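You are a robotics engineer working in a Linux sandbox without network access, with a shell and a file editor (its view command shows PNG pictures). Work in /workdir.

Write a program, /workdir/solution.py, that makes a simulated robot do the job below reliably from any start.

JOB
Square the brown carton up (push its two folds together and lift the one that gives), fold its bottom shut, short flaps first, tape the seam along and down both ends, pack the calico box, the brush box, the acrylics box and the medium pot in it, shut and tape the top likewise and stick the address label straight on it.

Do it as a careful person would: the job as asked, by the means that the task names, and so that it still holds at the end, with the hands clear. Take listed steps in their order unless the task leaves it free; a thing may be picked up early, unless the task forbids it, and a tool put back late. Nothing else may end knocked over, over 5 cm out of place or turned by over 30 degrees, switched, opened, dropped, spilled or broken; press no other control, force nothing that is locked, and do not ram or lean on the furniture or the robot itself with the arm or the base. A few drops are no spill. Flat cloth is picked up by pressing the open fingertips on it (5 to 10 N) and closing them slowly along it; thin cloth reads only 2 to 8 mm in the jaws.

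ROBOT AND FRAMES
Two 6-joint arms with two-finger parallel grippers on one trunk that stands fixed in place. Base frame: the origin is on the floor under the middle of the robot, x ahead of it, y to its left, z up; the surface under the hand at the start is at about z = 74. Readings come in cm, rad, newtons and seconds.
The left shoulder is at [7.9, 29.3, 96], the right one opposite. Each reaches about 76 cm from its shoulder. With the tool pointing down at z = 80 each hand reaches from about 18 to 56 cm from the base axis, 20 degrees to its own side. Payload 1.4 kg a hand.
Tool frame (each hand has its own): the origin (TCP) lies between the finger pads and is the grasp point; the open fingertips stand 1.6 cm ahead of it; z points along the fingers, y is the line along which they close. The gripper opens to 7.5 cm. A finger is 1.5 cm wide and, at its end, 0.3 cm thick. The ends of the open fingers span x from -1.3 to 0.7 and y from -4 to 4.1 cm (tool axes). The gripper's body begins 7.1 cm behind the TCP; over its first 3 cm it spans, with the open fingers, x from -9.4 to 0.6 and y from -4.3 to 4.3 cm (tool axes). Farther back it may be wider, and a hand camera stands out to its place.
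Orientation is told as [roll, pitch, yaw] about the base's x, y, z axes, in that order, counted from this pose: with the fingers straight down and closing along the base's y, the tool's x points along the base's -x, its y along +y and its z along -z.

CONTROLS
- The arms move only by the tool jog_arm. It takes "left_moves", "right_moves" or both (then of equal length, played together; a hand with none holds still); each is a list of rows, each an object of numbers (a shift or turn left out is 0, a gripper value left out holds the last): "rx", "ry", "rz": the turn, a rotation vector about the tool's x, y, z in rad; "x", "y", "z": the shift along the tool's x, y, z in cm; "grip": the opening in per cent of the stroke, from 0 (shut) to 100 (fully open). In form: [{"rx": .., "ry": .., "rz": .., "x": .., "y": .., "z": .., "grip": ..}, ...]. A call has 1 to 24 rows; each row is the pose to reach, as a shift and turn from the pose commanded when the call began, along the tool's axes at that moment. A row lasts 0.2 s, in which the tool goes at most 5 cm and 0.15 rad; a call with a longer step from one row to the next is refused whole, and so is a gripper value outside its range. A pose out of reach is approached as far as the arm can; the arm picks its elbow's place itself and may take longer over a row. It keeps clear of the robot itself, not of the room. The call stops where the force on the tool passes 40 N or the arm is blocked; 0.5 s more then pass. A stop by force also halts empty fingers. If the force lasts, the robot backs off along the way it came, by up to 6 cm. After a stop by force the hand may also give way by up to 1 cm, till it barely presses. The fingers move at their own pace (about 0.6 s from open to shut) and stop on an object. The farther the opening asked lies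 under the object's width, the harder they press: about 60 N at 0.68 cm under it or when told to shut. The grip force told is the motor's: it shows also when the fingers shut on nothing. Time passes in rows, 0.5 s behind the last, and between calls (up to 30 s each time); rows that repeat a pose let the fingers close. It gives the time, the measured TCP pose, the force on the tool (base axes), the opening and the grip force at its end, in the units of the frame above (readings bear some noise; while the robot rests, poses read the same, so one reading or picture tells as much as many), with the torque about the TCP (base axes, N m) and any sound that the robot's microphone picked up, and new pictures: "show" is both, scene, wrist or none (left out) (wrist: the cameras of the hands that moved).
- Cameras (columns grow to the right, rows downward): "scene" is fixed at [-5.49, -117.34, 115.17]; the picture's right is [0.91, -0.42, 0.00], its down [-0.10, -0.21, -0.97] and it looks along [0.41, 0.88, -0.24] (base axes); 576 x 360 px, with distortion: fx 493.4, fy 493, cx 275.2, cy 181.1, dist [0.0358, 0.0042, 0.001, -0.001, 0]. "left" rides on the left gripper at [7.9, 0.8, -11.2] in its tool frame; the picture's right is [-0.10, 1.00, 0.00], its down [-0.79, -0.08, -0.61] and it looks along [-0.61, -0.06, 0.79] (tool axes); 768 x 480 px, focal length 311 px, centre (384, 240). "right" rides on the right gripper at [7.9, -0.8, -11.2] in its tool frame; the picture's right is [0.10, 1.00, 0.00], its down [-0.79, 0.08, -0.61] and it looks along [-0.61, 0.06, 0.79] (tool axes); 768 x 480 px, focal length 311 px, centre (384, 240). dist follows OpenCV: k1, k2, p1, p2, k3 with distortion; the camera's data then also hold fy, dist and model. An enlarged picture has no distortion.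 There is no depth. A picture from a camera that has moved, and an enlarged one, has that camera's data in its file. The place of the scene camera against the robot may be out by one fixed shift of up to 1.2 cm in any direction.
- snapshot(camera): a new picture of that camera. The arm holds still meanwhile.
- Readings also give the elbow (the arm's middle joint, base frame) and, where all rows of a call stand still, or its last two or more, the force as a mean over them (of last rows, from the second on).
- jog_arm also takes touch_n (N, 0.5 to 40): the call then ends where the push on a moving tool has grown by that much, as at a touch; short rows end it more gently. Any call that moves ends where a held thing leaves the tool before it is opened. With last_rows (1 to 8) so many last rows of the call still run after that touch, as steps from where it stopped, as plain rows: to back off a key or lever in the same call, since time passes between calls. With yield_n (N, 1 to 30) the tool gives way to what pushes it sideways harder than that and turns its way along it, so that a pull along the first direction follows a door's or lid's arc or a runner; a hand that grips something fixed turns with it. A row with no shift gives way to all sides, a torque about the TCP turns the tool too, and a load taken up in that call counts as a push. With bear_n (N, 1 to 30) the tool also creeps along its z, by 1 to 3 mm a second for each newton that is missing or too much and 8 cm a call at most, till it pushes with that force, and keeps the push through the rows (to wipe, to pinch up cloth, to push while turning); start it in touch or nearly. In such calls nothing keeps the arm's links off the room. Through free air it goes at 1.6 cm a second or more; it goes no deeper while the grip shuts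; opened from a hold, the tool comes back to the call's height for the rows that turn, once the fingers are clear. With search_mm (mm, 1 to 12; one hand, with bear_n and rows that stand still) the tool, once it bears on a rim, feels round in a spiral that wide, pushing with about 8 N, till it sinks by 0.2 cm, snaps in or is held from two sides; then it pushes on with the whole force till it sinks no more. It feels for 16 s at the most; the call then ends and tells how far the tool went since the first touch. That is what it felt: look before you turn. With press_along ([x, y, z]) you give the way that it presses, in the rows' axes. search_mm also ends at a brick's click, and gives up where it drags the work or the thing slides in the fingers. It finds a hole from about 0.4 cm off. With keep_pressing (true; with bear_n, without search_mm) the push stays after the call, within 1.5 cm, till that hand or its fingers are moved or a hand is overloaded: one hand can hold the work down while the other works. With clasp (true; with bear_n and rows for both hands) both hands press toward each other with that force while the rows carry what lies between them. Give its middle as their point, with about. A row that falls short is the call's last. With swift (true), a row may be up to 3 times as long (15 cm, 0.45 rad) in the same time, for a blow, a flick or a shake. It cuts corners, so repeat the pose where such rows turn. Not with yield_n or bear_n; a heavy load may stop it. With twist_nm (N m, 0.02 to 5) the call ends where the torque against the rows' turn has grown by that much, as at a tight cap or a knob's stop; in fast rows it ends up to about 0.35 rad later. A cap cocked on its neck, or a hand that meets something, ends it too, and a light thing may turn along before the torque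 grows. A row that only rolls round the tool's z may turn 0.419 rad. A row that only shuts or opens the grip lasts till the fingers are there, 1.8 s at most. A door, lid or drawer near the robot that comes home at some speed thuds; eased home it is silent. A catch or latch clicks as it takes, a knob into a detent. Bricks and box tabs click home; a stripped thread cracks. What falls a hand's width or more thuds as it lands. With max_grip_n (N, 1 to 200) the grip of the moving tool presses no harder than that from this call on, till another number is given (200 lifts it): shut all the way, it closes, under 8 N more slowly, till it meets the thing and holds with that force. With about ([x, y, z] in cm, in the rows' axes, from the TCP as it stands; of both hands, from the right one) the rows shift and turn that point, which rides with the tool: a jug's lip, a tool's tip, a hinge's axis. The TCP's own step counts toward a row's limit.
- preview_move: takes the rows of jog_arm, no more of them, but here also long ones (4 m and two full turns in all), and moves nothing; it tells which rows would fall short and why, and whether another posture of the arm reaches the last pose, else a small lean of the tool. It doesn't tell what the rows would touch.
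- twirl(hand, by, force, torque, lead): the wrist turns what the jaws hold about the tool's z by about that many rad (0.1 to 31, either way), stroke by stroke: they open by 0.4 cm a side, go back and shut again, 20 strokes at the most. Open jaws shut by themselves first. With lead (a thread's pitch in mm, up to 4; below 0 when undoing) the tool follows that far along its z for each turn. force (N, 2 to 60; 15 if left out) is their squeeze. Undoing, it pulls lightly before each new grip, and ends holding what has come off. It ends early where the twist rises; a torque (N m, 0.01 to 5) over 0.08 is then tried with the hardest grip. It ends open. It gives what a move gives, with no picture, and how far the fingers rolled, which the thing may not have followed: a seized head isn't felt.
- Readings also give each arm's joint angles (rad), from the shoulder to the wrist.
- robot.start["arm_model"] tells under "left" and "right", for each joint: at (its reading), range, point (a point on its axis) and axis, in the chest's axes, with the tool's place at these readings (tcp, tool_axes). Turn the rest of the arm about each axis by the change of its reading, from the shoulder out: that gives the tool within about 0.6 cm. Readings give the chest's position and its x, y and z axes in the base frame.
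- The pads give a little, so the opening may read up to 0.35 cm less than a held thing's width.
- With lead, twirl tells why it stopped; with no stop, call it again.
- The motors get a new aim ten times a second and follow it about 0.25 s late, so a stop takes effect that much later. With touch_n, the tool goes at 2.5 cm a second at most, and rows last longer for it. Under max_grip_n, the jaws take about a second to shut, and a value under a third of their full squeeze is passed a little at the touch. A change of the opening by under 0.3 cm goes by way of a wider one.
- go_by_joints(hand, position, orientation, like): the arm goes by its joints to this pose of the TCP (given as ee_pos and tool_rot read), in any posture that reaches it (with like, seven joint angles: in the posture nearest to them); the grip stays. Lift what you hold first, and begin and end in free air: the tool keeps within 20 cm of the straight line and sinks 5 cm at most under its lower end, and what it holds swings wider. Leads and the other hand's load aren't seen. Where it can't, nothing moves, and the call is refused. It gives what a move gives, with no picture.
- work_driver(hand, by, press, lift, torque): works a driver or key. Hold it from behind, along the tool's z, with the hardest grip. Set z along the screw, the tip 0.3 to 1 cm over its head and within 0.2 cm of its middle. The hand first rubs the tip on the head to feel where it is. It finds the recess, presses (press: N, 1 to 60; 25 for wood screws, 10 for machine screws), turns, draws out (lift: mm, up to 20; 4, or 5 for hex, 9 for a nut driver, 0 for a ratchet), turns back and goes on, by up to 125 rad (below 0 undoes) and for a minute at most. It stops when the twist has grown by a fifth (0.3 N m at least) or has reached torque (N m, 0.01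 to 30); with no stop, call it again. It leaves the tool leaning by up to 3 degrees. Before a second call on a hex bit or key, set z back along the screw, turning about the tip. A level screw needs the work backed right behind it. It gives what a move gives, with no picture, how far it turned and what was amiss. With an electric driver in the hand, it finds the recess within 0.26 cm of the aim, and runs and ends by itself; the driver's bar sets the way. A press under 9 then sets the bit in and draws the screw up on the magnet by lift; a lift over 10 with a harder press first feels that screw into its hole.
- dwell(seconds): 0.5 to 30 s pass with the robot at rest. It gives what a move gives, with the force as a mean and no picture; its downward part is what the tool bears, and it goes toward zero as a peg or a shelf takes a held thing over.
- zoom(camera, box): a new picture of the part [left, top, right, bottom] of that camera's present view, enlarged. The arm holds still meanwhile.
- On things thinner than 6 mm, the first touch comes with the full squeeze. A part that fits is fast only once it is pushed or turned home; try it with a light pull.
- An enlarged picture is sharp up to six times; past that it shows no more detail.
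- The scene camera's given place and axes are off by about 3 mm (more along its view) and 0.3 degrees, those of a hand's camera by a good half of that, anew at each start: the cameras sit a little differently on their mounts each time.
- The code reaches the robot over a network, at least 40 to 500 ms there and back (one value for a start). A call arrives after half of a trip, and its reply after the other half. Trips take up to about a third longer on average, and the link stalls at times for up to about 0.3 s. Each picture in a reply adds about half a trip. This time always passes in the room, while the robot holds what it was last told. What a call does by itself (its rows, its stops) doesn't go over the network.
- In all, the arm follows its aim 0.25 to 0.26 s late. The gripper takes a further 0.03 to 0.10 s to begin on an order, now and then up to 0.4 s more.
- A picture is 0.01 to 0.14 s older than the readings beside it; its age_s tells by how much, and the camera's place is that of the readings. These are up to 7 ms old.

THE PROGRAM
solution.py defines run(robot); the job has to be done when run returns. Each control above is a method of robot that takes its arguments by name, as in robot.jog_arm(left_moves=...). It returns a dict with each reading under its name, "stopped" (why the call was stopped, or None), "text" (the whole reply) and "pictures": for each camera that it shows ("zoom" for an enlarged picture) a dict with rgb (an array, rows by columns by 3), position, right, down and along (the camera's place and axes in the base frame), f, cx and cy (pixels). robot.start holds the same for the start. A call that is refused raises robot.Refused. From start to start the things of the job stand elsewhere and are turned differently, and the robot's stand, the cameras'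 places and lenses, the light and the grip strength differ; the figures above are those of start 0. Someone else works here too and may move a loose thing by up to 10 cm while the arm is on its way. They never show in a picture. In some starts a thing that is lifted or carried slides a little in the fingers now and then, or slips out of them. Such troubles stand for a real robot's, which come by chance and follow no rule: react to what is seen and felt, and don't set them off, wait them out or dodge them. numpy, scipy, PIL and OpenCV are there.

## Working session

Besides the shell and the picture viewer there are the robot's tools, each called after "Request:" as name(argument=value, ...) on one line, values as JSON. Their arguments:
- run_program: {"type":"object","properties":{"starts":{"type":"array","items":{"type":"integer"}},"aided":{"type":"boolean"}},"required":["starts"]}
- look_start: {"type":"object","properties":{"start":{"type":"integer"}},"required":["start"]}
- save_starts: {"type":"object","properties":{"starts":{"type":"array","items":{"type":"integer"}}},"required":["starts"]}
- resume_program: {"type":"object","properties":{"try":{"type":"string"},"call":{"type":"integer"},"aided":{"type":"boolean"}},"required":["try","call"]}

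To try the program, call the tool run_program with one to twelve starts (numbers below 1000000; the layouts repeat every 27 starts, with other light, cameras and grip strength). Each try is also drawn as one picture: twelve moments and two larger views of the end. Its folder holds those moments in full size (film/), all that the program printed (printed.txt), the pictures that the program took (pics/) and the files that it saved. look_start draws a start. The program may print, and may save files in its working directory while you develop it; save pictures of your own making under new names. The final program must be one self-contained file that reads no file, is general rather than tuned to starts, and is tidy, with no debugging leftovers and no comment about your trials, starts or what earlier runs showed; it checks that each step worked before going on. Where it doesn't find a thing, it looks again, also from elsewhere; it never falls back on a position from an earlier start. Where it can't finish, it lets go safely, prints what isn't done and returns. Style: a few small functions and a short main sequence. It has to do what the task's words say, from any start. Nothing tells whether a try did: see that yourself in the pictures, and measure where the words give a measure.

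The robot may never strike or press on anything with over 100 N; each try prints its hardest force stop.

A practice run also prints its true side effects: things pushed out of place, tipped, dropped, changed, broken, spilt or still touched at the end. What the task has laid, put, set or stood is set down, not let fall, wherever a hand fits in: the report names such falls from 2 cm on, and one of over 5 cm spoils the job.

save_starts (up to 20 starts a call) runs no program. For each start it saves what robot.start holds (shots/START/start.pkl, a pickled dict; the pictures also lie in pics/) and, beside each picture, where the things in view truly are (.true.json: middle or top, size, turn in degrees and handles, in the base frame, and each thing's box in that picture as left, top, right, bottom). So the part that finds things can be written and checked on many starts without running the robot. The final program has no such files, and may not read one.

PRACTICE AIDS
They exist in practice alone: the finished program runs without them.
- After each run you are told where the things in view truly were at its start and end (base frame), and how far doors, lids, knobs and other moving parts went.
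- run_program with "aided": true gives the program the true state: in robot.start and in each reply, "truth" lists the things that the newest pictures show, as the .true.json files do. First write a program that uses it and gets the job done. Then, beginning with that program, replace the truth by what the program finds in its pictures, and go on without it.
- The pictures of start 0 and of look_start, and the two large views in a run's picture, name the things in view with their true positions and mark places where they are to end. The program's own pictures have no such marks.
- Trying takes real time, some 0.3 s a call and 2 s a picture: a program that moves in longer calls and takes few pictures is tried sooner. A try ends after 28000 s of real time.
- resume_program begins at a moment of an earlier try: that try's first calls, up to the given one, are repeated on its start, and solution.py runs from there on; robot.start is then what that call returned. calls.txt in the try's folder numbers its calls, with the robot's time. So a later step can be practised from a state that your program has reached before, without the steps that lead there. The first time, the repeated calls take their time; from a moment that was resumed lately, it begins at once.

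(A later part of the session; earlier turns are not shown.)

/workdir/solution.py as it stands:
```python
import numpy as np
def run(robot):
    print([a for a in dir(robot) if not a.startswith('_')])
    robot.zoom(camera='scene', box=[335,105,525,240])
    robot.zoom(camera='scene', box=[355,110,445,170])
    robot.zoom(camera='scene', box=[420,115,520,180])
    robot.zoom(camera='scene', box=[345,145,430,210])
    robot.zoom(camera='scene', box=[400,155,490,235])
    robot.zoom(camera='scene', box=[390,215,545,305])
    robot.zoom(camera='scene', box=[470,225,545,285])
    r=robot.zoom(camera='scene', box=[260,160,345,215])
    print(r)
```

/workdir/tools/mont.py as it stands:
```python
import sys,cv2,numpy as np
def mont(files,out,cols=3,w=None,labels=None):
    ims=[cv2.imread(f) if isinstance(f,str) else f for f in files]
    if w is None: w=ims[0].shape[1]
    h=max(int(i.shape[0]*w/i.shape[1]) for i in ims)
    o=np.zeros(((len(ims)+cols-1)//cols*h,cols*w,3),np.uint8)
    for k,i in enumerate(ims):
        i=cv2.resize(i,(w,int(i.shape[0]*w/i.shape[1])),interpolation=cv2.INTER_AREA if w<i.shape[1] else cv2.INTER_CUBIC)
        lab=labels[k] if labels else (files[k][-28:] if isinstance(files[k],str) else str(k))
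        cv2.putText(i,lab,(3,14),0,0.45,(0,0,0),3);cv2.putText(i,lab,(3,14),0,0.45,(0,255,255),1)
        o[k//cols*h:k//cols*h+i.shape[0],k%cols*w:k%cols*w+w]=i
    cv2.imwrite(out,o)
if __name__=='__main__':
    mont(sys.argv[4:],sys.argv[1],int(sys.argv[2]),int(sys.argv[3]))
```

View /workdir/tmp/a.png

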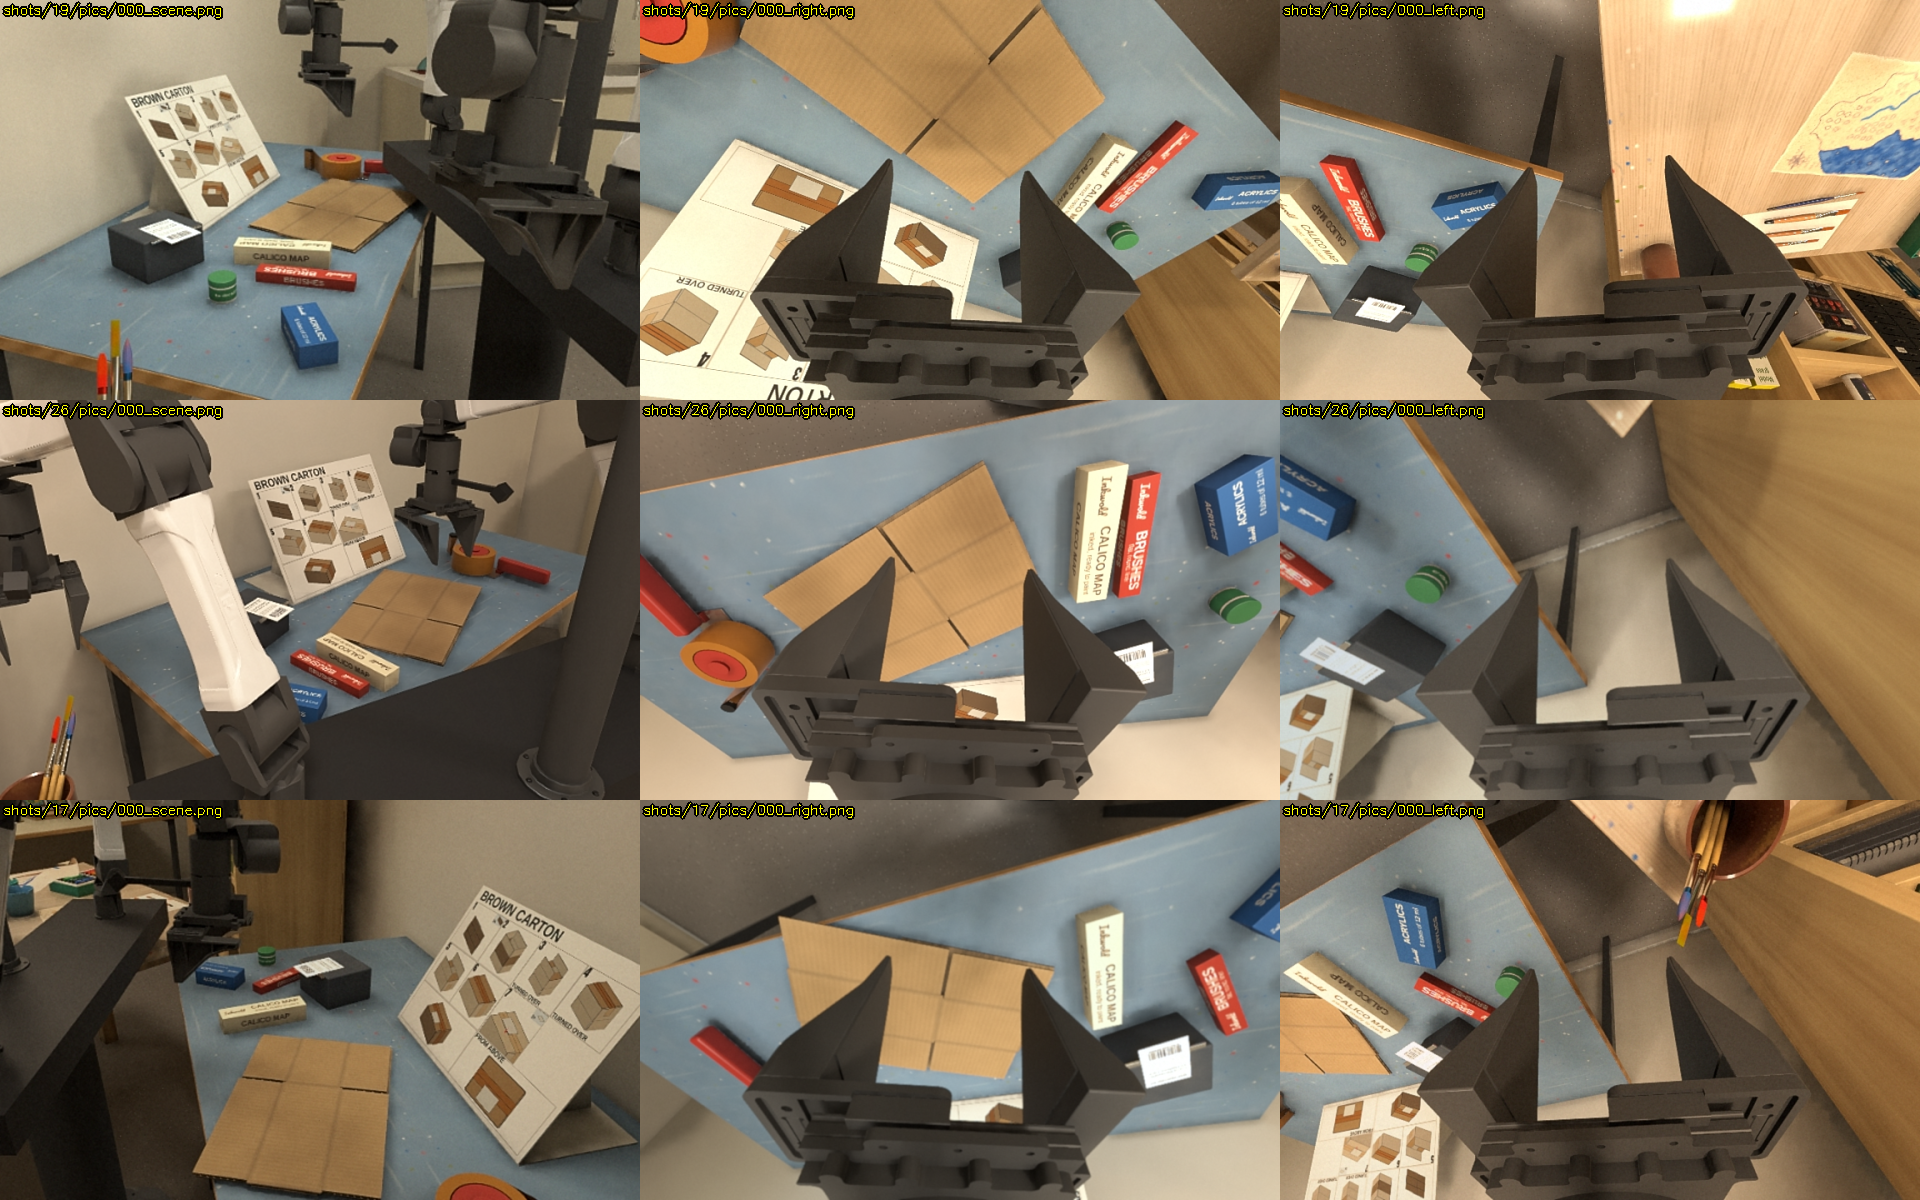

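```bash
cd /workdir; mkdir -p exp; cat > exp/lib0.py <<'E'
import numpy as np, pickle, time, os
import cv2
from scipy.spatial.transform import Rotation as Ro
from scipy.optimize import least_squares
np.set_printoptions(precision=2, suppress=True, linewidth=200)
DOWN = np.diag([-1.0, 1.0, -1.0])
JI=[0,1,3,4,5,6]
def rot(axis, deg):
    return Ro.from_euler(axis, deg, degrees=True).as_matrix()
def pose(p, R=np.eye(3)):
    T = np.eye(4); T[:3, :3] = R; T[:3, 3] = p
    return T
def inv(T):
    return pose(-T[:3,:3].T@T[:3,3], T[:3,:3].T)
def rv(R): return Ro.from_matrix(R).as_rotvec()
def ex(v): return cv2.Rodrigues(np.asarray(v,float))[0]
def read_pose(r, h):
    return pose(r[h+'_ee_pos'], Ro.from_euler('xyz', r[h+'_tool_rot']).as_matrix() @ DOWN)
def blend(A,B,s):
    return pose(A[:3,3]*(1-s)+B[:3,3]*s, ex(s*rv(B[:3,:3]@A[:3,:3].T))@A[:3,:3])
class Kin:
    def __init__(s, start, h):
        m=start['arm_model'][h]; c=np.array(start['chest position'])
        s.at=np.array(m['at'])[JI]; s.rng=np.array(m['range'])[JI]
        s.pt=np.array(m['point'])[JI]+c; s.ax=np.array(m['axis'])[JI]; s.ax/=np.linalg.norm(s.ax,axis=1)[:,None]
        s.T0=pose(np.array(m['tcp'])+c, Ro.from_matrix(np.array(m['tool_axes']).T).as_matrix())
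    def chain(s,q):
        T=np.eye(4); P=[];A=[]
        for i in range(6):
            P.append(T[:3,:3]@s.pt[i]+T[:3,3]); A.append(T[:3,:3]@s.ax[i])
            R=ex(s.ax[i]*(q[i]-s.at[i])); T=T@pose(s.pt[i]-R@s.pt[i],R)
        return T@s.T0,np.array(P),np.array(A)
    def fk(s,q): return s.chain(q)[0]
    def jac(s,q):
        T,P,A=s.chain(q); return T,np.r_[np.cross(A,T[:3,3]-P).T,A.T]
    def ik(s,G,q=None,n=40):
        q=np.array(s.at if q is None else q,float)
        for _ in range(n):
            T,J=s.jac(q); e=np.r_[G[:3,3]-T[:3,3],20*rv(G[:3,:3]@T[:3,:3].T)]; J[3:]*=20
            if np.linalg.norm(e)<0.02: break
            d=np.linalg.solve(J.T@J+1.0*np.eye(6),J.T@e); d*=min(1,0.5/np.abs(d).max())
            q=np.clip(q+d,s.rng[:,0],s.rng[:,1])
        return q,np.linalg.norm(e)
class Bot:
    def __init__(s, robot):
        s.robot=robot; s.r=robot.start; s.log=[]
        s.cmd={h:read_pose(s.r,h) for h in('left','right')}
        st=robot.start if 'arm_model' in robot.start else pickle.load(open('/workdir/shots/0/start.pkl','rb'))
        s.kin={h:Kin(st,h) for h in s.cmd}
        s.keep(robot.start,'start')
    def keep(s,r,tag):
        d={k:v for k,v in r.items() if k!='pictures'}; d['tag']=tag; d['cmd']={h:v.copy() for h,v in s.cmd.items()}
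        d['state']={k:v for k,v in s.r.items() if k not in('pictures','truth')}
        d['pictures']={k:{a:b for a,b in v.items() if a!='rgb'} for k,v in r.get('pictures',{}).items()}
        s.log.append(d)
    def save(s): pickle.dump(s.log,open('log.pkl','wb'))
    def T(s,h): return read_pose(s.r,h)
    def q(s,h): return np.array(s.r[h+'_joint angles'])[JI]
    def move(s, left=None, right=None, gl=None, gr=None, step=4.0, turn=0.13, hold=0, **kw):
        goals={h:(g if isinstance(g,list) else [g]) for h,g in(('left',left),('right',right)) if g is not None}
        grips={'left':gl,'right':gr}
        m=max([len(g) for g in goals.values()]+[1])
        for h in grips:
            if grips[h] is not None and h not in goals: goals[h]=[s.cmd[h]]*m
        path={h:[] for h in goals}
        for k in range(m):
            prev={h:(goals[h][k-1] if k else s.cmd[h]) for h in goals}
            n=max(max(np.linalg.norm(goals[h][k][:3,3]-prev[h][:3,3])/step,np.linalg.norm(rv(goals[h][k][:3,:3]@prev[h][:3,:3].T))/turn) for h in goals)
            n=max(1,int(np.ceil(n)))
            for h in goals: path[h]+=[blend(prev[h],goals[h][k],(i+1)/n) for i in range(n)]
        for h in goals: path[h]+=[path[h][-1]]*hold
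        N=len(next(iter(path.values())))
        for a in range(0,N,24):
            args={}
            for h in goals:
                rows=[]
                for G in path[h][a:a+24]:
                    D=inv(s.cmd[h])@G; row=dict(zip(('x','y','z','rx','ry','rz'),map(float,np.r_[D[:3,3],rv(D[:3,:3])])))
                    if grips[h] is not None: row['grip']=float(np.clip(grips[h]/7.5*100,0,100))
                    rows.append(row)
                args[h+'_moves']=rows
            k2=dict(kw)
            if a+24<N: k2.pop('show',None)
            r=s.robot.jog_arm(**args,**k2); s.r=r
            for h in goals: s.cmd[h]=path[h][a:a+24][-1]
            if r['stopped']:
                for h in goals: s.cmd[h]=s.T(h)
            s.keep(r,'jog')
            if r['stopped']: break
        return r
    def snap(s,cam):
        r=s.robot.snapshot(camera=cam); s.keep(r,'snap'); return r
    def zoom(s,cam,box):
        r=s.robot.zoom(camera=cam,box=[float(b) for b in box]); s.keep(r,'zoom'); return r
    def say(s,tag,hs=('left','right')):
        o=f"[{len(s.log)-1}] {tag}"
        for h in hs:
            T=s.T(h); o+=f" | {h[0]} {T[:3,3]} d{T[:3,3]-s.cmd[h][:3,3]} a{np.degrees(rv(T[:3,:3]@s.cmd[h][:3,:3].T)).round(1)} F{s.r[h+'_wrist_force']} w{s.r[h+'_gripper_width']}"
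        print(o, s.r['stopped'] or '')
def tool(p,yaw=0,pitch=0,roll=0):
    return pose(p, rot('z',yaw)@rot('y',pitch)@rot('x',roll)@DOWN)
E
cat > exp/e1.py <<'E'
def run(robot):
    b=Bot(robot)
    print(os.getcwd(), os.path.exists('/workdir/shots'))
    r=robot.preview_move(right_moves=[{'x':-10},{'x':-80}]); print({k:v for k,v in r.items() if k!='truth'})
    r=robot.preview_move(right_moves=[{'x':0}]); print({k:v for k,v in r.items() if k!='truth'})
    r=b.move(right=tool([40,-25,100]),show='wrist'); print({k:v for k,v in r.items() if k not in('pictures','truth')}); print(r['truth'][:2])
    for p,y,pi,ro in [([45,-40,100],0,0,0),([48,-55,95],0,0,0),([50,-55,90],-30,15,0),([45,-60,92],-70,0,0),([50,-55,92],50,0,0),([52,-52,92],90,10,0),([35,-55,90],0,-20,0),([35,-40,100],0,-30,0),([35,-30,105],30,-30,0),([45,-20,100],40,0,0),([45,-20,100],-40,0,0),([45,-20,100],0,0,30),([45,-20,100],0,0,-30),([55,-25,92],0,10,0),([30,-25,92],0,0,0),([34,-20,95.5],0,0,0)]:
        G=tool(p,y,pi,ro); q,e=b.kin['right'].ik(G)
        if e>0.1: print('unreach',p,y,pi,ro,q,e); continue
        b.move(right=G,show='wrist'); b.say('m',['right']); print('   fk-read',b.kin['right'].fk(b.q('right'))[:3,3]-b.T('right')[:3,3], 'dq',np.degrees(b.q('right')-q))
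    b.move(right=tool([30,-40,100]))
    for p,y,pi,ro in [([45,15,100],0,0,0),([45,0,100],-30,0,0),([40,-10,95],-60,0,0),([40,-10,95],0,0,0),([35,0,105],-30,-30,0),([45,10,98],0,0,30),([45,10,98],0,0,-30),([55,20,92],0,10,0),([45,20,95],50,0,0),([35.5,17.5,95.5],0,0,0)]:
        G=tool(p,y,pi,ro); q,e=b.kin['left'].ik(G)
        if e>0.1: print('unreach',p,y,pi,ro,q,e); continue
        b.move(left=G,show='wrist'); b.say('m',['left']); print('   fk-read',b.kin['left'].fk(b.q('left'))[:3,3]-b.T('left')[:3,3], 'dq',np.degrees(b.q('left')-q))
    b.save(); print('.\n'*800)
E
cat exp/lib0.py exp/e1.py > solution.py
```

```text
(no output)
```

Request:
run_program(starts=[0], aided=true)

```text
start 0: the program ran to its end; ended at 26 s after 15 calls; force stops 0; side effects: none; picture: runs/004_start0/film.png
truly, at the start (base frame, cm): brown carton middle [52.0, -15.9, 74.2], turned -97.0 degrees; calico box middle [40.8, 2.0, 75.8], turned 14.0 degrees; brown carton inside top [47.8, -15.3, 81.8], turned -97.0 degrees; brush box middle [42.7, 11.3, 75.0], turned 22.0 degrees; acrylics box middle [30.5, 20.4, 75.7], turned 176.0 degrees; medium pot middle [58.1, 25.1, 75.9], turned -75.0 degrees; address label middle [61.5, 11.3, 81.5], turned -99.0 degrees; brown carton front bottom flap middle [43.4, -14.8, 74.2], turned to 0.0 degrees (shut 90.0, open 0.0); brown carton back bottom flap middle [41.5, -29.6, 75.1], turned to 0.0 degrees (shut 90.0, open 0.0); brown carton left bottom flap middle [44.3, -11.3, 74.8], turned to 0.0 degrees (shut 90.0, open 0.0); brown carton right bottom flap middle [41.5, -33.2, 74.4], turned to -0.0 degrees (shut 90.0, open 0.0); brown carton back wall middle [50.1, -30.7, 75.1], turned to 178.0 degrees (shut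 90.0, open 0.0); brown carton left wall middle [52.5, -12.4, 74.8], turned to 2.0 degrees (shut 90.0, open 0.0); brown carton right wall middle [49.7, -34.2, 74.4], turned to 2.0 degrees (shut 90.0, open 0.0); brown carton front top flap middle [60.6, -17.0, 74.2], turned to 0.0 degrees (shut 90.0, open 0.0); brown carton back top flap middle [58.7, -31.8, 75.1], turned to 0.0 degrees (shut 90.0, open 0.0)
truly, at the end (base frame, cm): brown carton middle [52.0, -15.9, 74.2], turned -97.0 degrees; calico box middle [40.8, 2.0, 75.8], turned 14.0 degrees; brown carton inside top [47.8, -15.3, 81.8], turned -97.0 degrees; brush box middle [42.7, 11.3, 75.0], turned 22.0 degrees; acrylics box middle [30.5, 20.4, 75.7], turned 176.0 degrees; medium pot middle [58.1, 25.1, 75.9], turned -75.0 degrees; address label middle [61.5, 11.3, 81.5], turned -99.0 degrees; brown carton right bottom flap middle [41.5, -33.2, 74.4], turned to -0.0 degrees (shut 90.0, open 0.0); brown carton back bottom flap middle [41.5, -29.6, 75.1], turned to 0.0 degrees (shut 90.0, open 0.0); brown carton right wall middle [49.7, -34.2, 74.4], turned to 2.0 degrees (shut 90.0, open 0.0); brown carton back wall middle [50.1, -30.7, 75.1], turned to 178.0 degrees (shut 90.0, open 0.0); label feeder middle [65.3, 10.6, 77.7], turned -99.0 degrees; brown carton left bottom flap middle [44.3, -11.3, 74.8], turned to 0.0 degrees (shut 90.0, open 0.0); brown carton right top flap middle [57.8, -35.3, 74.4], turned to -0.0 degrees (shut 90.0, open 0.0); brown carton front bottom flap middle [43.4, -14.8, 74.2], turned to 0.0 degrees (shut 90.0, open 0.0); brown carton back top flap middle [58.7, -31.8, 75.1], turned to 0.0 degrees (shut 90.0, open 0.0)
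truly, parts that move: brown carton front bottom flap turns from 90 (shut) to 0 (open) degrees: 0 at the start, 0 to 0 on the way, 0 at the end; brown carton back bottom flap turns from 90 (shut) to 0 (open) degrees: 0 at the start, 0 to 0 on the way, 0 at the end; brown carton left bottom flap turns from 90 (shut) to 0 (open) degrees: 0 at the start, 0 to 0 on the way, 0 at the end; brown carton right bottom flap turns from 90 (shut) to 0 (open) degrees: -0 at the start, -0 to -0 on the way, -0 at the end; brown carton back wall turns from 90 (shut) to 0 (open) degrees: 178 at the start, 178 to 178 on the way, 178 at the end; brown carton left wall turns from 90 (shut) to 0 (open) degrees: 2 at the start, 2 to 2 on the way, 2 at the end; brown carton right wall turns from 90 (shut) to 0 (open) degrees: 2 at the start, 2 to 2 on the way, 2 at the end; brown carton front top flap turns from 90 (shut) to 0 (open) degrees: 0 at the start, 0 to 0 on the way, 0 at the end
52
unreach [40, -10, 95] 0 0 0 [0.81 1.   0.53 1.35 1.57 0.81] 6.796791328814783
[10] m | l [ 34.36   0.52 104.06] d[-0.64  0.52 -0.94] a[0.5 2.8 0.8] F[-0.6, 0.6, -1.3] w7.5 
   fk-read [-0.03  0.01  0.  ] dq [-0.49 -0.14  1.59  0.95 -1.42  1.07]
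unreach [45, 10, 98] 0 0 30 [0.58 0.93 0.53 1.44 2.01 0.63] 16.75224237150159
[11] m | l [45.25 10.38 97.67] d[ 0.25  0.38 -0.33] a[ 2.  -2.2 -0.2] F[-2.4, 1.0, -0.9] w7.5 
   fk-read [-0.01 -0.05 -0.01] dq [ 0.33 -1.27  1.95 -2.13  2.46 -0.38]
unreach [55, 20, 92] 0 10 0 [0.18 1.07 0.53 1.36 1.54 0.18] 9.11797096225185
[12] m | l [45.23 19.53 94.64] d[ 0.23 -0.47 -0.36] a[-1.3 -0.1 -1.7] F[1.6, -0.8, 0.0] w7.5 
   fk-read [-0.02 -0.03 -0.02] dq [ 0.21  0.75 -0.17 -0.84 -1.31 -1.49]
[13] m | l [35.57 17.43 95.14] d[ 0.07 -0.07 -0.36] a[-0.   1.6  2.5] F[1.9, -0.1, 1.4] w7.5 
   fk-read [0.04 0.02 0.04] dq [-0.54  1.51 -1.05  0.94 -0.62  1.92]
.
.
.
.
.
.
.
.
.
.
.
.
.
.
.
.
.
.
.
.
.
.
.
.
.
.
.
.
.
.
.
.
.
.
.
.
.
.
.
.
.
.
.
.
.
.
.
.
.
.
.
.
.
.
.
.
.
.
.
.
.
.
.
.
.
.
.
.
.
.
.
.
.
.
.
.
.
.
.
.
.
.
.
.
.
.
.
.
.
.
.
.
.
.
.
.
.
.
.
.
.
.
.
.
.
.
.
.
.
.
.
.
.
.
.
.
.
.
.
.
.
.
.
.
.
.
.
.
.
.
.
.
.
.
.
.
.
.
.
.
.
.
.
.
.
.
.
.
.
.
.
.
.
.
.
.
.
.
.
.
.
.
.
.
.
.
.
.
.
.
.
.
.
.
.
.
.
.
.
.
.
.
.
.
.
.
.
.
.
.
.
.
.
.
.
.
.
.
.
.
.
.
.
.
.
.
.
.
.
.
.
.
.
.
.
.
.
.
.
.
.
.
.
.
.
.
.
.
.
.
.
.
.
.
.
.
.
.
.
.
.
.
.
.
.
.
.
.
.
.
.
.
.
.
.
.
.
.
.
.
.
.
.
.
.
.
.
.
.
.
.
.
.
.
.
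.
.
.
.
.
.
.
.
.
.
.
.
.
.
.
.
.
.
.
.
.
.
.
.
.
.
.
.
.
.
.
.
.
.
.
.
.
.
.
.
.
.
.
.
.
.
.
.
.
.
.
.
.
.
.
.
.
.
.
.
.
.
.
.
.
.
.
.
.
.
.
.
.
.
.
.
.
.
.
.
.
.
.
.
.
.
.
.
.
.
.
.
.
.
.
.
.
.
.
.
.
.
.
.
.
.
.
.
.
.
.
.
.
.
.
.
.
.
.
.
.
.
.
.
.
.
.
.
.
.
.
.
.
.
.
.
.
.
.
.
.
.
.
.
.
.
.
.
.
.
.
.
.
.
.
.
.
.
.
.
.
.
.
.
.
.
.
.
.
.
.
.
.
.
.
.
.
.
.
.
.
.
.
.
.
.
.
.
.
.
.
.
.
.
.
.
.
.
.
.
.
.
.
.
.
.
.
.
.
.
.
.
.
.
.
.
.
.
.
.
.
.
.
.
.
.
.
.
.
.
.
.
.
.
.
.
.
.
.
.
.
.
.
.
.
.
.
.
.
.
.
.
.
.
.
.
.
.
.
.
.
.
.
.
.
.
.
.
.
.
.
.
.
.
.
.
.
.
.
.
.
.
.
.
.
.
.
.
.
.
.
.
.
.
.
.
.
.
.
.
.
.
.
.
.
.
.
.
.
.
.
.
.
.
.
.
.
.
.
.
.
.
.
.
.
.
.
.
.
.
.
.
.
.
.
.
.
.
.
.
.
.
.
.
.
.
.
.
.
.
.
.
.
.
.
.
.
.
.
.
.
.
.
.
.
.
.
.
.
.
.
.
.
.
.
.
.
.
.
.
.
.
.
.
.
.
.
.
.
.
.
.
.
.
.
.
.
.
.
.
.
.
.
.
.
.
.
.
.
.
.
.
.
.
.
.
.
.
.
.
.
.
.
.
.
.
.
.
.
.
.
.
.
.
.
.
.
.
.
.
.
.
.
.
.
.
.
.
.
.
.
.
.
.
.
.
.
.
.
.
.
.
.
.
.
.
.
.
.
.
.
.
.
.
.
.
.
.
.
.
.
.
.
.
.
.
.
.
.
.
.
.
.
.
.
.
.
.
.
.
.
.
.
.
.
.
.
.
.
.
.
.
.
.
.
.
.
.
.
.
.
.
.
.
.
```

```bash
cd /workdir; d=$(ls -d runs/* | tail -1); ls $d; grep -v '^\.$' $d/printed.txt
```

```text
calls.txt
film
film.png
log.pkl
pics
printed.txt
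solution.py
/workdir/runs/004_start0 True
{'stopped': None, 'text': 'right hand would fall short: row 2 (row 2: joint 4 at its end (1 is at the shoulder); short by 67.5 cm and 0.0 rad; no clear posture reaches the last pose from here)', 'right hand would fall short': 'row 2 (row 2: joint 4 at its end (1 is at the shoulder); short by 67.5 cm and 0.0 rad; no clear posture reaches the last pose from here)', 'pictures': {}}
{'stopped': None, 'text': 'every row is in reach', 'every row is in reach': '', 'pictures': {}}
{'stopped': None, 'text': "time: 1.4\nleft_ee_pos: [35.6, 17.51, 95.53]\nleft_tool_rot: [0.011, -0.01, -0.004]\nleft_wrist_force: [-0.1, -0.7, 0.1]\nleft_moment: [-0.01, 0.0, 0.02]\nleft_gripper_width: 7.5\nleft_grip_force: 0.1\nleft_joint angles: [0.36, 0.342, 0.0, 1.518, 1.274, 1.585, 0.354]\nleft_elbow: [16.2, 26.21, 120.89]\nright_ee_pos: [40.46, -24.51, 100.08]\nright_tool_rot: [0.014, -0.038, -0.017]\nright_wrist_force: [-1.7, -0.3, -0.1]\nright_moment: [0.01, -0.02, -0.01]\nright_gripper_width: 7.5\nright_grip_force: 0.0\nright_joint angles: [0.134, 0.449, 0.0, 1.183, 1.47, 1.564, 0.152]\nright_elbow: [19.29, -28.2, 119.79]\nright joints allow a turn about the tool's z of: [1.92, -2.269]\nchest position: [-0.0, 0.01, 96.0]\nchest axes: [[1.0, 0.0, 0.0], [0.0, 1.0, 0.0], [0.0, 0.0, 1.0]]", 'time': 1.4, 'left_ee_pos': [35.6, 17.51, 95.53], 'left_tool_rot': [0.011, -0.01, -0.004], 'left_wrist_force': [-0.1, -0.7, 0.1], 'left_moment': [-0.01, 0.0, 0.02], 'left_gripper_width': 7.5, 'left_grip_force': 0.1, 'left_joint angles': [0.36, 0.342, 0.0, 1.518, 1.274, 1.585, 0.354], 'left_elbow': [16.2, 26.21, 120.89], 'right_ee_pos': [40.46, -24.51, 100.08], 'right_tool_rot': [0.014, -0.038, -0.017], 'right_wrist_force': [-1.7, -0.3, -0.1], 'right_moment': [0.01, -0.02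, -0.01], 'right_gripper_width': 7.5, 'right_grip_force': 0.0, 'right_joint angles': [0.134, 0.449, 0.0, 1.183, 1.47, 1.564, 0.152], 'right_elbow': [19.29, -28.2, 119.79], "right joints allow a turn about the tool's z of": [1.92, -2.269], 'chest position': [-0.0, 0.01, 96.0], 'chest axes': [[1.0, 0.0, 0.0], [0.0, 1.0, 0.0], [0.0, 0.0, 1.0]]}
[{'name': 'brown carton', 'centre': [52.0, -15.9, 74.2], 'size': [22.0, 9.6, 0.4], 'yaw': -97.0, 'tilt': 0, 'foot_top_z': [74.0, 74.3]}, {'name': 'calico box', 'centre': [40.8, 2.0, 75.8], 'size': [17.0, 4.0, 3.6], 'yaw': 14.0, 'tilt': 0, 'foot_top_z': [74.0, 77.6]}]
unreach [45, -40, 100] 0 0 0 [-0.23  0.88  0.43  1.54  1.57 -0.23] 9.294705828774612
unreach [48, -55, 95] 0 0 0 [-0.49  1.21  0.07  1.54  1.57 -0.5 ] 4.531406464080958
unreach [50, -55, 90] -30 15 0 [-0.52  1.36  0.04  1.54  1.57  0.01] 8.551951171648042
unreach [45, -60, 92] -70 0 0 [-0.7   1.04  0.53  1.42  1.57  0.52] 6.751291351781001
unreach [50, -55, 92] 50 0 0 [-0.43  1.03  0.53  1.51  1.57 -1.31] 7.4869779200006645
[2] m | r [ 51.15 -51.4   92.42] d[-0.85  0.6   0.42] a[ 0.9 -0.1 -3. ] F[-3.3, 1.0, -0.2] w7.5 
   fk-read [ 0.01  0.01 -0.03] dq [ 0.22 -1.66  1.85  0.53 -0.74  3.28]
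[3] m | r [ 34.83 -55.11  89.53] d[-0.17 -0.11 -0.47] a[-0.3  2.3  2.2] F[1.1, -0.8, 0.0] w7.5 
   fk-read [ 0.04 -0.02 -0.01] dq [ 0.45  1.69 -1.47  1.73  1.24 -2.12]
[4] m | r [ 35.87 -40.5  100.57] d[ 0.87 -0.5   0.57] a[-0.7 -1.9  1.7] F[1.1, -0.1, 1.0] w7.5 
   fk-read [-0.02  0.03 -0.03] dq [-0.58  0.61 -1.16 -1.05 -1.17 -1.94]
[5] m | r [ 35.25 -30.44 104.66] d[ 0.25 -0.44 -0.34] a[-0.4 -0.3 -1.8] F[-0.7, 0.1, -1.0] w7.5 
   fk-read [0.01 0.01 0.02] dq [-0.47 -0.11  0.96 -1.52  0.82  1.18]
unreach [45, -20, 100] 40 0 0 [ 0.29  0.83  0.54  1.54  1.57 -0.4 ] 7.412560310628557
unreach [45, -20, 100] -40 0 0 [0.17 0.7  0.78 1.54 1.57 0.87] 3.721059286940583
[6] m | r [ 45.29 -20.84  99.73] d[ 0.29 -0.84 -0.27] a[-1.8 -2.4  1.2] F[-2.6, 0.8, -1.5] w7.5 
   fk-read [ 0.01 -0.03  0.  ] dq [-0.43 -1.04  1.37 -1.77  1.8  -1.87]
unreach [45, -20, 100] 0 0 -30 [0.4  0.77 0.71 1.54 2.05 0.42] 15.414423871155549
unreach [55, -25, 92] 0 10 0 [0.09 1.01 0.65 1.34 1.55 0.09] 8.007680452634444
[7] m | r [ 29.55 -24.62  92.19] d[-0.45  0.38  0.19] a[2.1 2.4 0.8] F[0.3, -0.5, -0.1] w7.5 
   fk-read [ 0.    0.02 -0.  ] dq [-0.31  1.11 -1.17  2.15 -2.4  -1.12]
[8] m | r [ 34.4  -20.03  95.37] d[ 0.4  -0.03 -0.13] a[ 1.1 -2.1  1.2] F[-0.9, 0.3, -0.1] w7.5 
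   fk-read [-0.01  0.06  0.  ] dq [-0.23 -1.25  1.54 -2.61 -0.5  -1.54]
unreach [45, 15, 100] 0 0 0 [0.33 1.03 0.12 1.54 1.57 0.33] 9.782864274274006
unreach [45, 0, 100] -30 0 0 [0.64 0.89 0.53 1.37 1.57 0.12] 9.313530648809225
unreach [40, -10, 95] -60 0 0 [ 0.88  1.01  0.53  1.34  1.57 -0.17] 6.770549938281552
unreach [40, -10, 95] 0 0 0 [0.81 1.   0.53 1.35 1.57 0.81] 6.796791328814783
[10] m | l [ 34.36   0.52 104.06] d[-0.64  0.52 -0.94] a[0.5 2.8 0.8] F[-0.6, 0.6, -1.3] w7.5 
   fk-read [-0.03  0.01  0.  ] dq [-0.49 -0.14  1.59  0.95 -1.42  1.07]
unreach [45, 10, 98] 0 0 30 [0.58 0.93 0.53 1.44 2.01 0.63] 16.75224237150159
[11] m | l [45.25 10.38 97.67] d[ 0.25  0.38 -0.33] a[ 2.  -2.2 -0.2] F[-2.4, 1.0, -0.9] w7.5 
   fk-read [-0.01 -0.05 -0.01] dq [ 0.33 -1.27  1.95 -2.13  2.46 -0.38]
unreach [55, 20, 92] 0 10 0 [0.18 1.07 0.53 1.36 1.54 0.18] 9.11797096225185
[12] m | l [45.23 19.53 94.64] d[ 0.23 -0.47 -0.36] a[-1.3 -0.1 -1.7] F[1.6, -0.8, 0.0] w7.5 
   fk-read [-0.02 -0.03 -0.02] dq [ 0.21  0.75 -0.17 -0.84 -1.31 -1.49]
[13] m | l [35.57 17.43 95.14] d[ 0.07 -0.07 -0.36] a[-0.   1.6  2.5] F[1.9, -0.1, 1.4] w7.5 
   fk-read [0.04 0.02 0.04] dq [-0.54  1.51 -1.05  0.94 -0.62  1.92]
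```

```bash
cd /workdir; d=runs/004_start0; ls $d/pics | tr '\n' ' '; python3 tools/mont.py tmp/a.png 2 768 $d/pics/004_right.png $d/pics/005_right.png $d/pics/006_right.png $d/pics/007_right.png; python3 -c "
import cv2;print(cv2.imread('$d/film.png').shape, cv2.imread('$d/film/00_0s.png').shape)"
```

```text
000_left.json 000_left.png 000_right.json 000_right.png 000_scene.json 000_scene.png 003_right.json 003_right.png 004_right.json 004_right.png 005_right.json 005_right.png 007_right.json 007_right.png 008_right.json 008_right.png 009_right.json 009_right.png 011_right.json 011_right.png 012_right.json 012_right.png 014_left.json 014_left.png 016_left.json 016_left.png 017_left.json 017_left.png 018_left.json 018_left.png (1000, 1280, 3) (400, 640, 3)[ WARN:0@0.043] global loadsave.cpp:275 findDecoder imread_('runs/004_start0/pics/006_right.png'): can't open/read file: check file path/integrity
Traceback (most recent call last):
  File "/workdir/tools/mont.py", line 14, in <module>
    mont(sys.argv[4:],sys.argv[1],int(sys.argv[2]),int(sys.argv[3]))
    ~~~~^^^^^^^^^^^^^^^^^^^^^^^^^^^^^^^^^^^^^^^^^^^^^^^^^^^^^^^^^^^^
  File "/workdir/tools/mont.py", line 5, in mont
    h=max(int(i.shape[0]*w/i.shape[1]) for i in ims)
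  File "/workdir/tools/mont.py", line 5, in <genexpr>
    h=max(int(i.shape[0]*w/i.shape[1]) for i in ims)
              ^^^^^^^
AttributeError: 'NoneType' object has no attribute 'shape'
```

View /workdir/tmp/a.png

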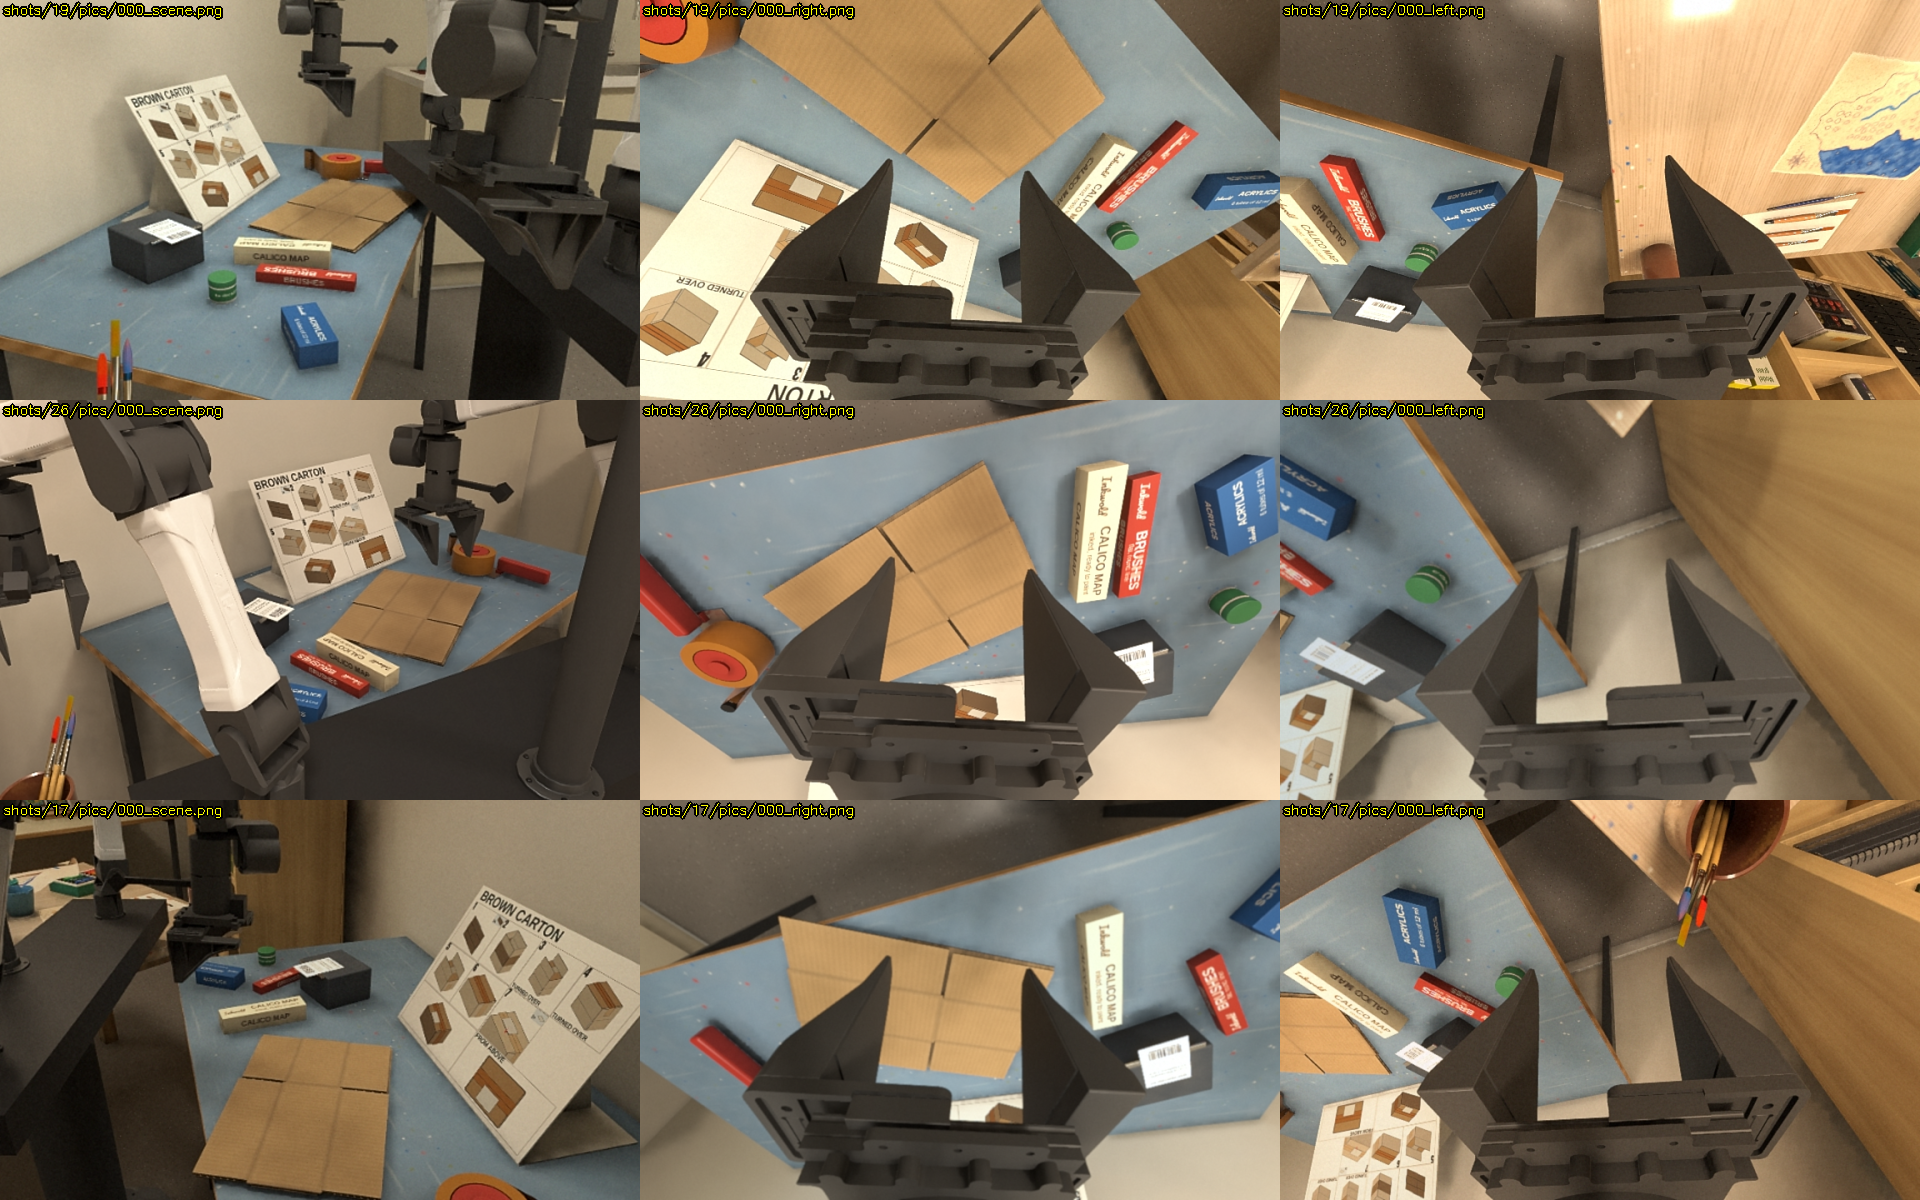

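View /workdir/runs/004_start0/film.png

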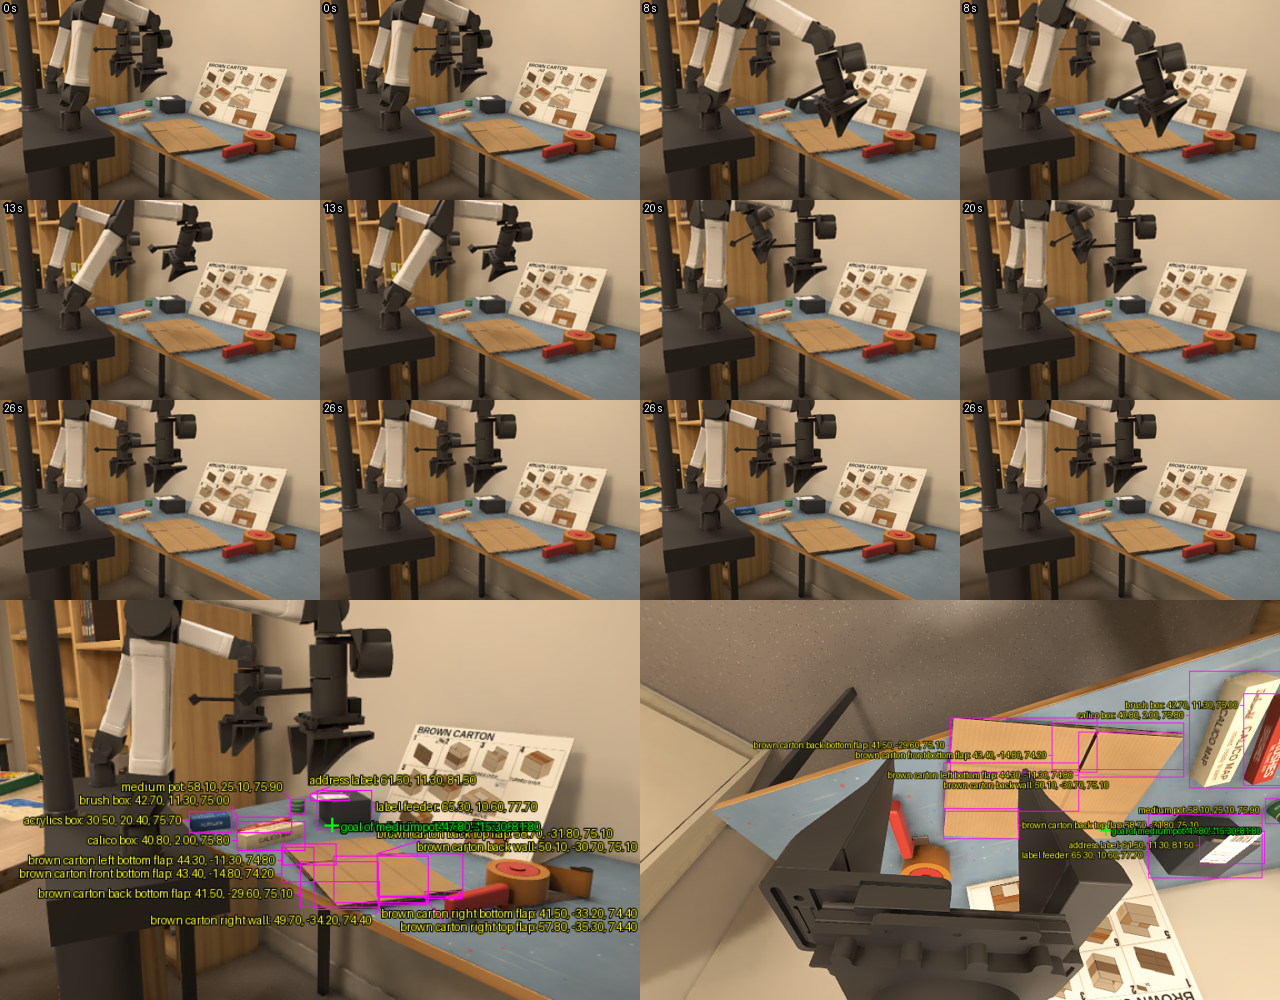

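```bash
cd /workdir; d=runs/004_start0; python3 tools/mont.py tmp/a.png 2 768 $d/pics/004_right.png $d/pics/005_right.png
```

```text
(no output)
```

View /workdir/tmp/a.png

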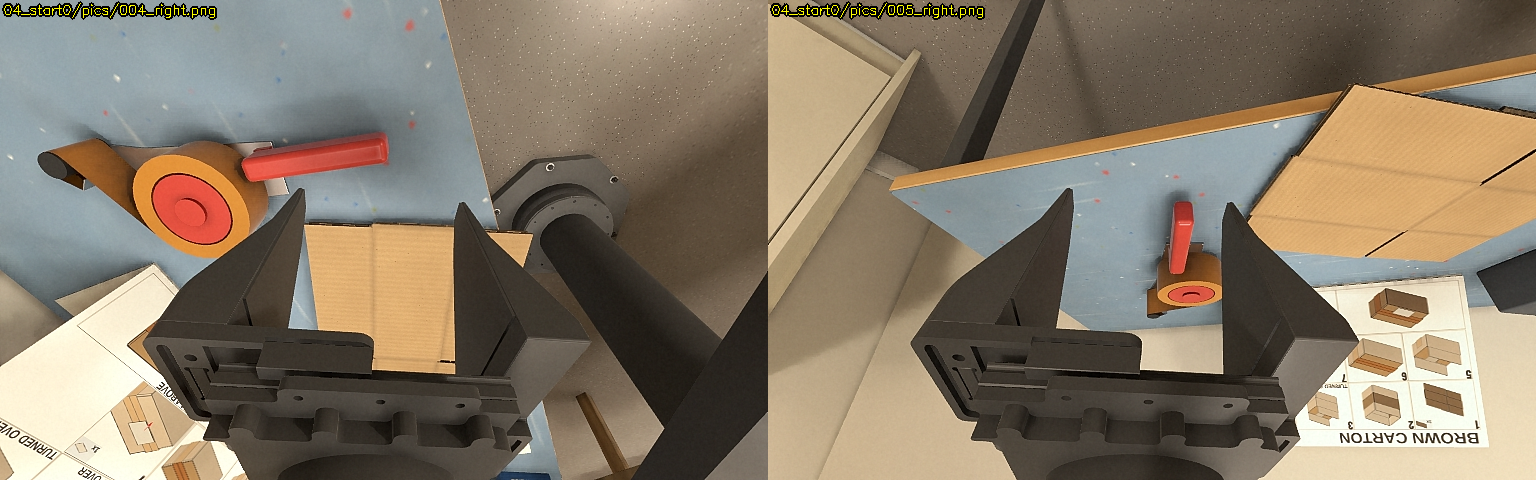

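```bash
cd /workdir; python3 - <<'E'
s=open('exp/lib0.py').read()
s=s.replace("d['pictures']={k:{a:b for a,b in v.items() if a!='rgb'} for k,v in r.get('pictures',{}).items()}","d['pictures']=r.get('pictures',{})")
s=s.replace("DOWN = np","_f=open('out.txt','w')\ndef print(*a): _f.write(' '.join(str(x) for x in a)+'\\n'); _f.flush()\nDOWN = np")
open('exp/lib0.py','w').write(s)
E
cat > exp/e2.py <<'E'
def proj(c,P):
    q=(np.asarray(P)-c['position'])@np.array([c['right'],c['down'],c['along']]).T
    return q[...,:2]/q[...,2:]*c['f']+[c['cx'],c['cy']]
def run(robot):
    b=Bot(robot)
    r=b.move(right=tool([52,-52,92],90,10,0),show='wrist')
    b.zoom('right',[20,110,180,210]); b.zoom('right',[20,60,400,297])
    for G in [tool([62,-50,88],90,0,25),tool([64,-46,86],90,20,35),tool([62,-62,86],70,-15,35)]:
        q,e=b.kin['right'].ik(G,b.q('right')); print(q,e)
        if e<0.1:
            r=b.move(right=G,show='wrist'); uv=proj(r['pictures']['right'],[70,-55,77]); print(uv)
            u=np.clip(uv[0],130,638);v=np.clip(uv[1],82,398)
            b.zoom('right',[u-128,v-80,u+128,v+80])
    b.move(right=tool([40,-35,97],40,-10,0))
    rng=np.random.default_rng(1)
    for h,sg in(('right',-1),('left',1)):
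        n=0
        while n<22:
            p=np.array([rng.uniform(25,52),sg*rng.uniform(5,35) if h=='right' else rng.uniform(-8,22),rng.uniform(88,106)])
            G=tool(p,rng.uniform(-100,100),rng.uniform(-50,25),rng.uniform(-40,40))
            q,e=b.kin[h].ik(G)
            if e>0.1: continue
            d=G[:3,:3]@[-0.25,0,0.97]; c=G[:3,:3]@[7.9,0,-11.2]+p; hit=c+d*(74-c[2])/d[2]
            if d[2]>-0.4 or np.linalg.norm(hit[:2]-[46,-8])>16: continue
            mid=[b.kin[h].fk(b.q(h)*(1-s)+q*s) for s in(0.25,0.5,0.75,1)]
            if min(m[2,3] for m in mid)<86: continue
            b.move(**{h:mid},show='wrist'); b.say('m',[h]); n+=1
        if h=='right': b.move(right=[b.kin[h].fk(b.q(h)*(1-s)+np.array([-0.5,0.2,1.6,1.2,1.57,0])*s) for s in(0.25,0.5,0.75,1)])
    b.save()
E
cat exp/lib0.py exp/e2.py > solution.py
```

```text
(no output)
```

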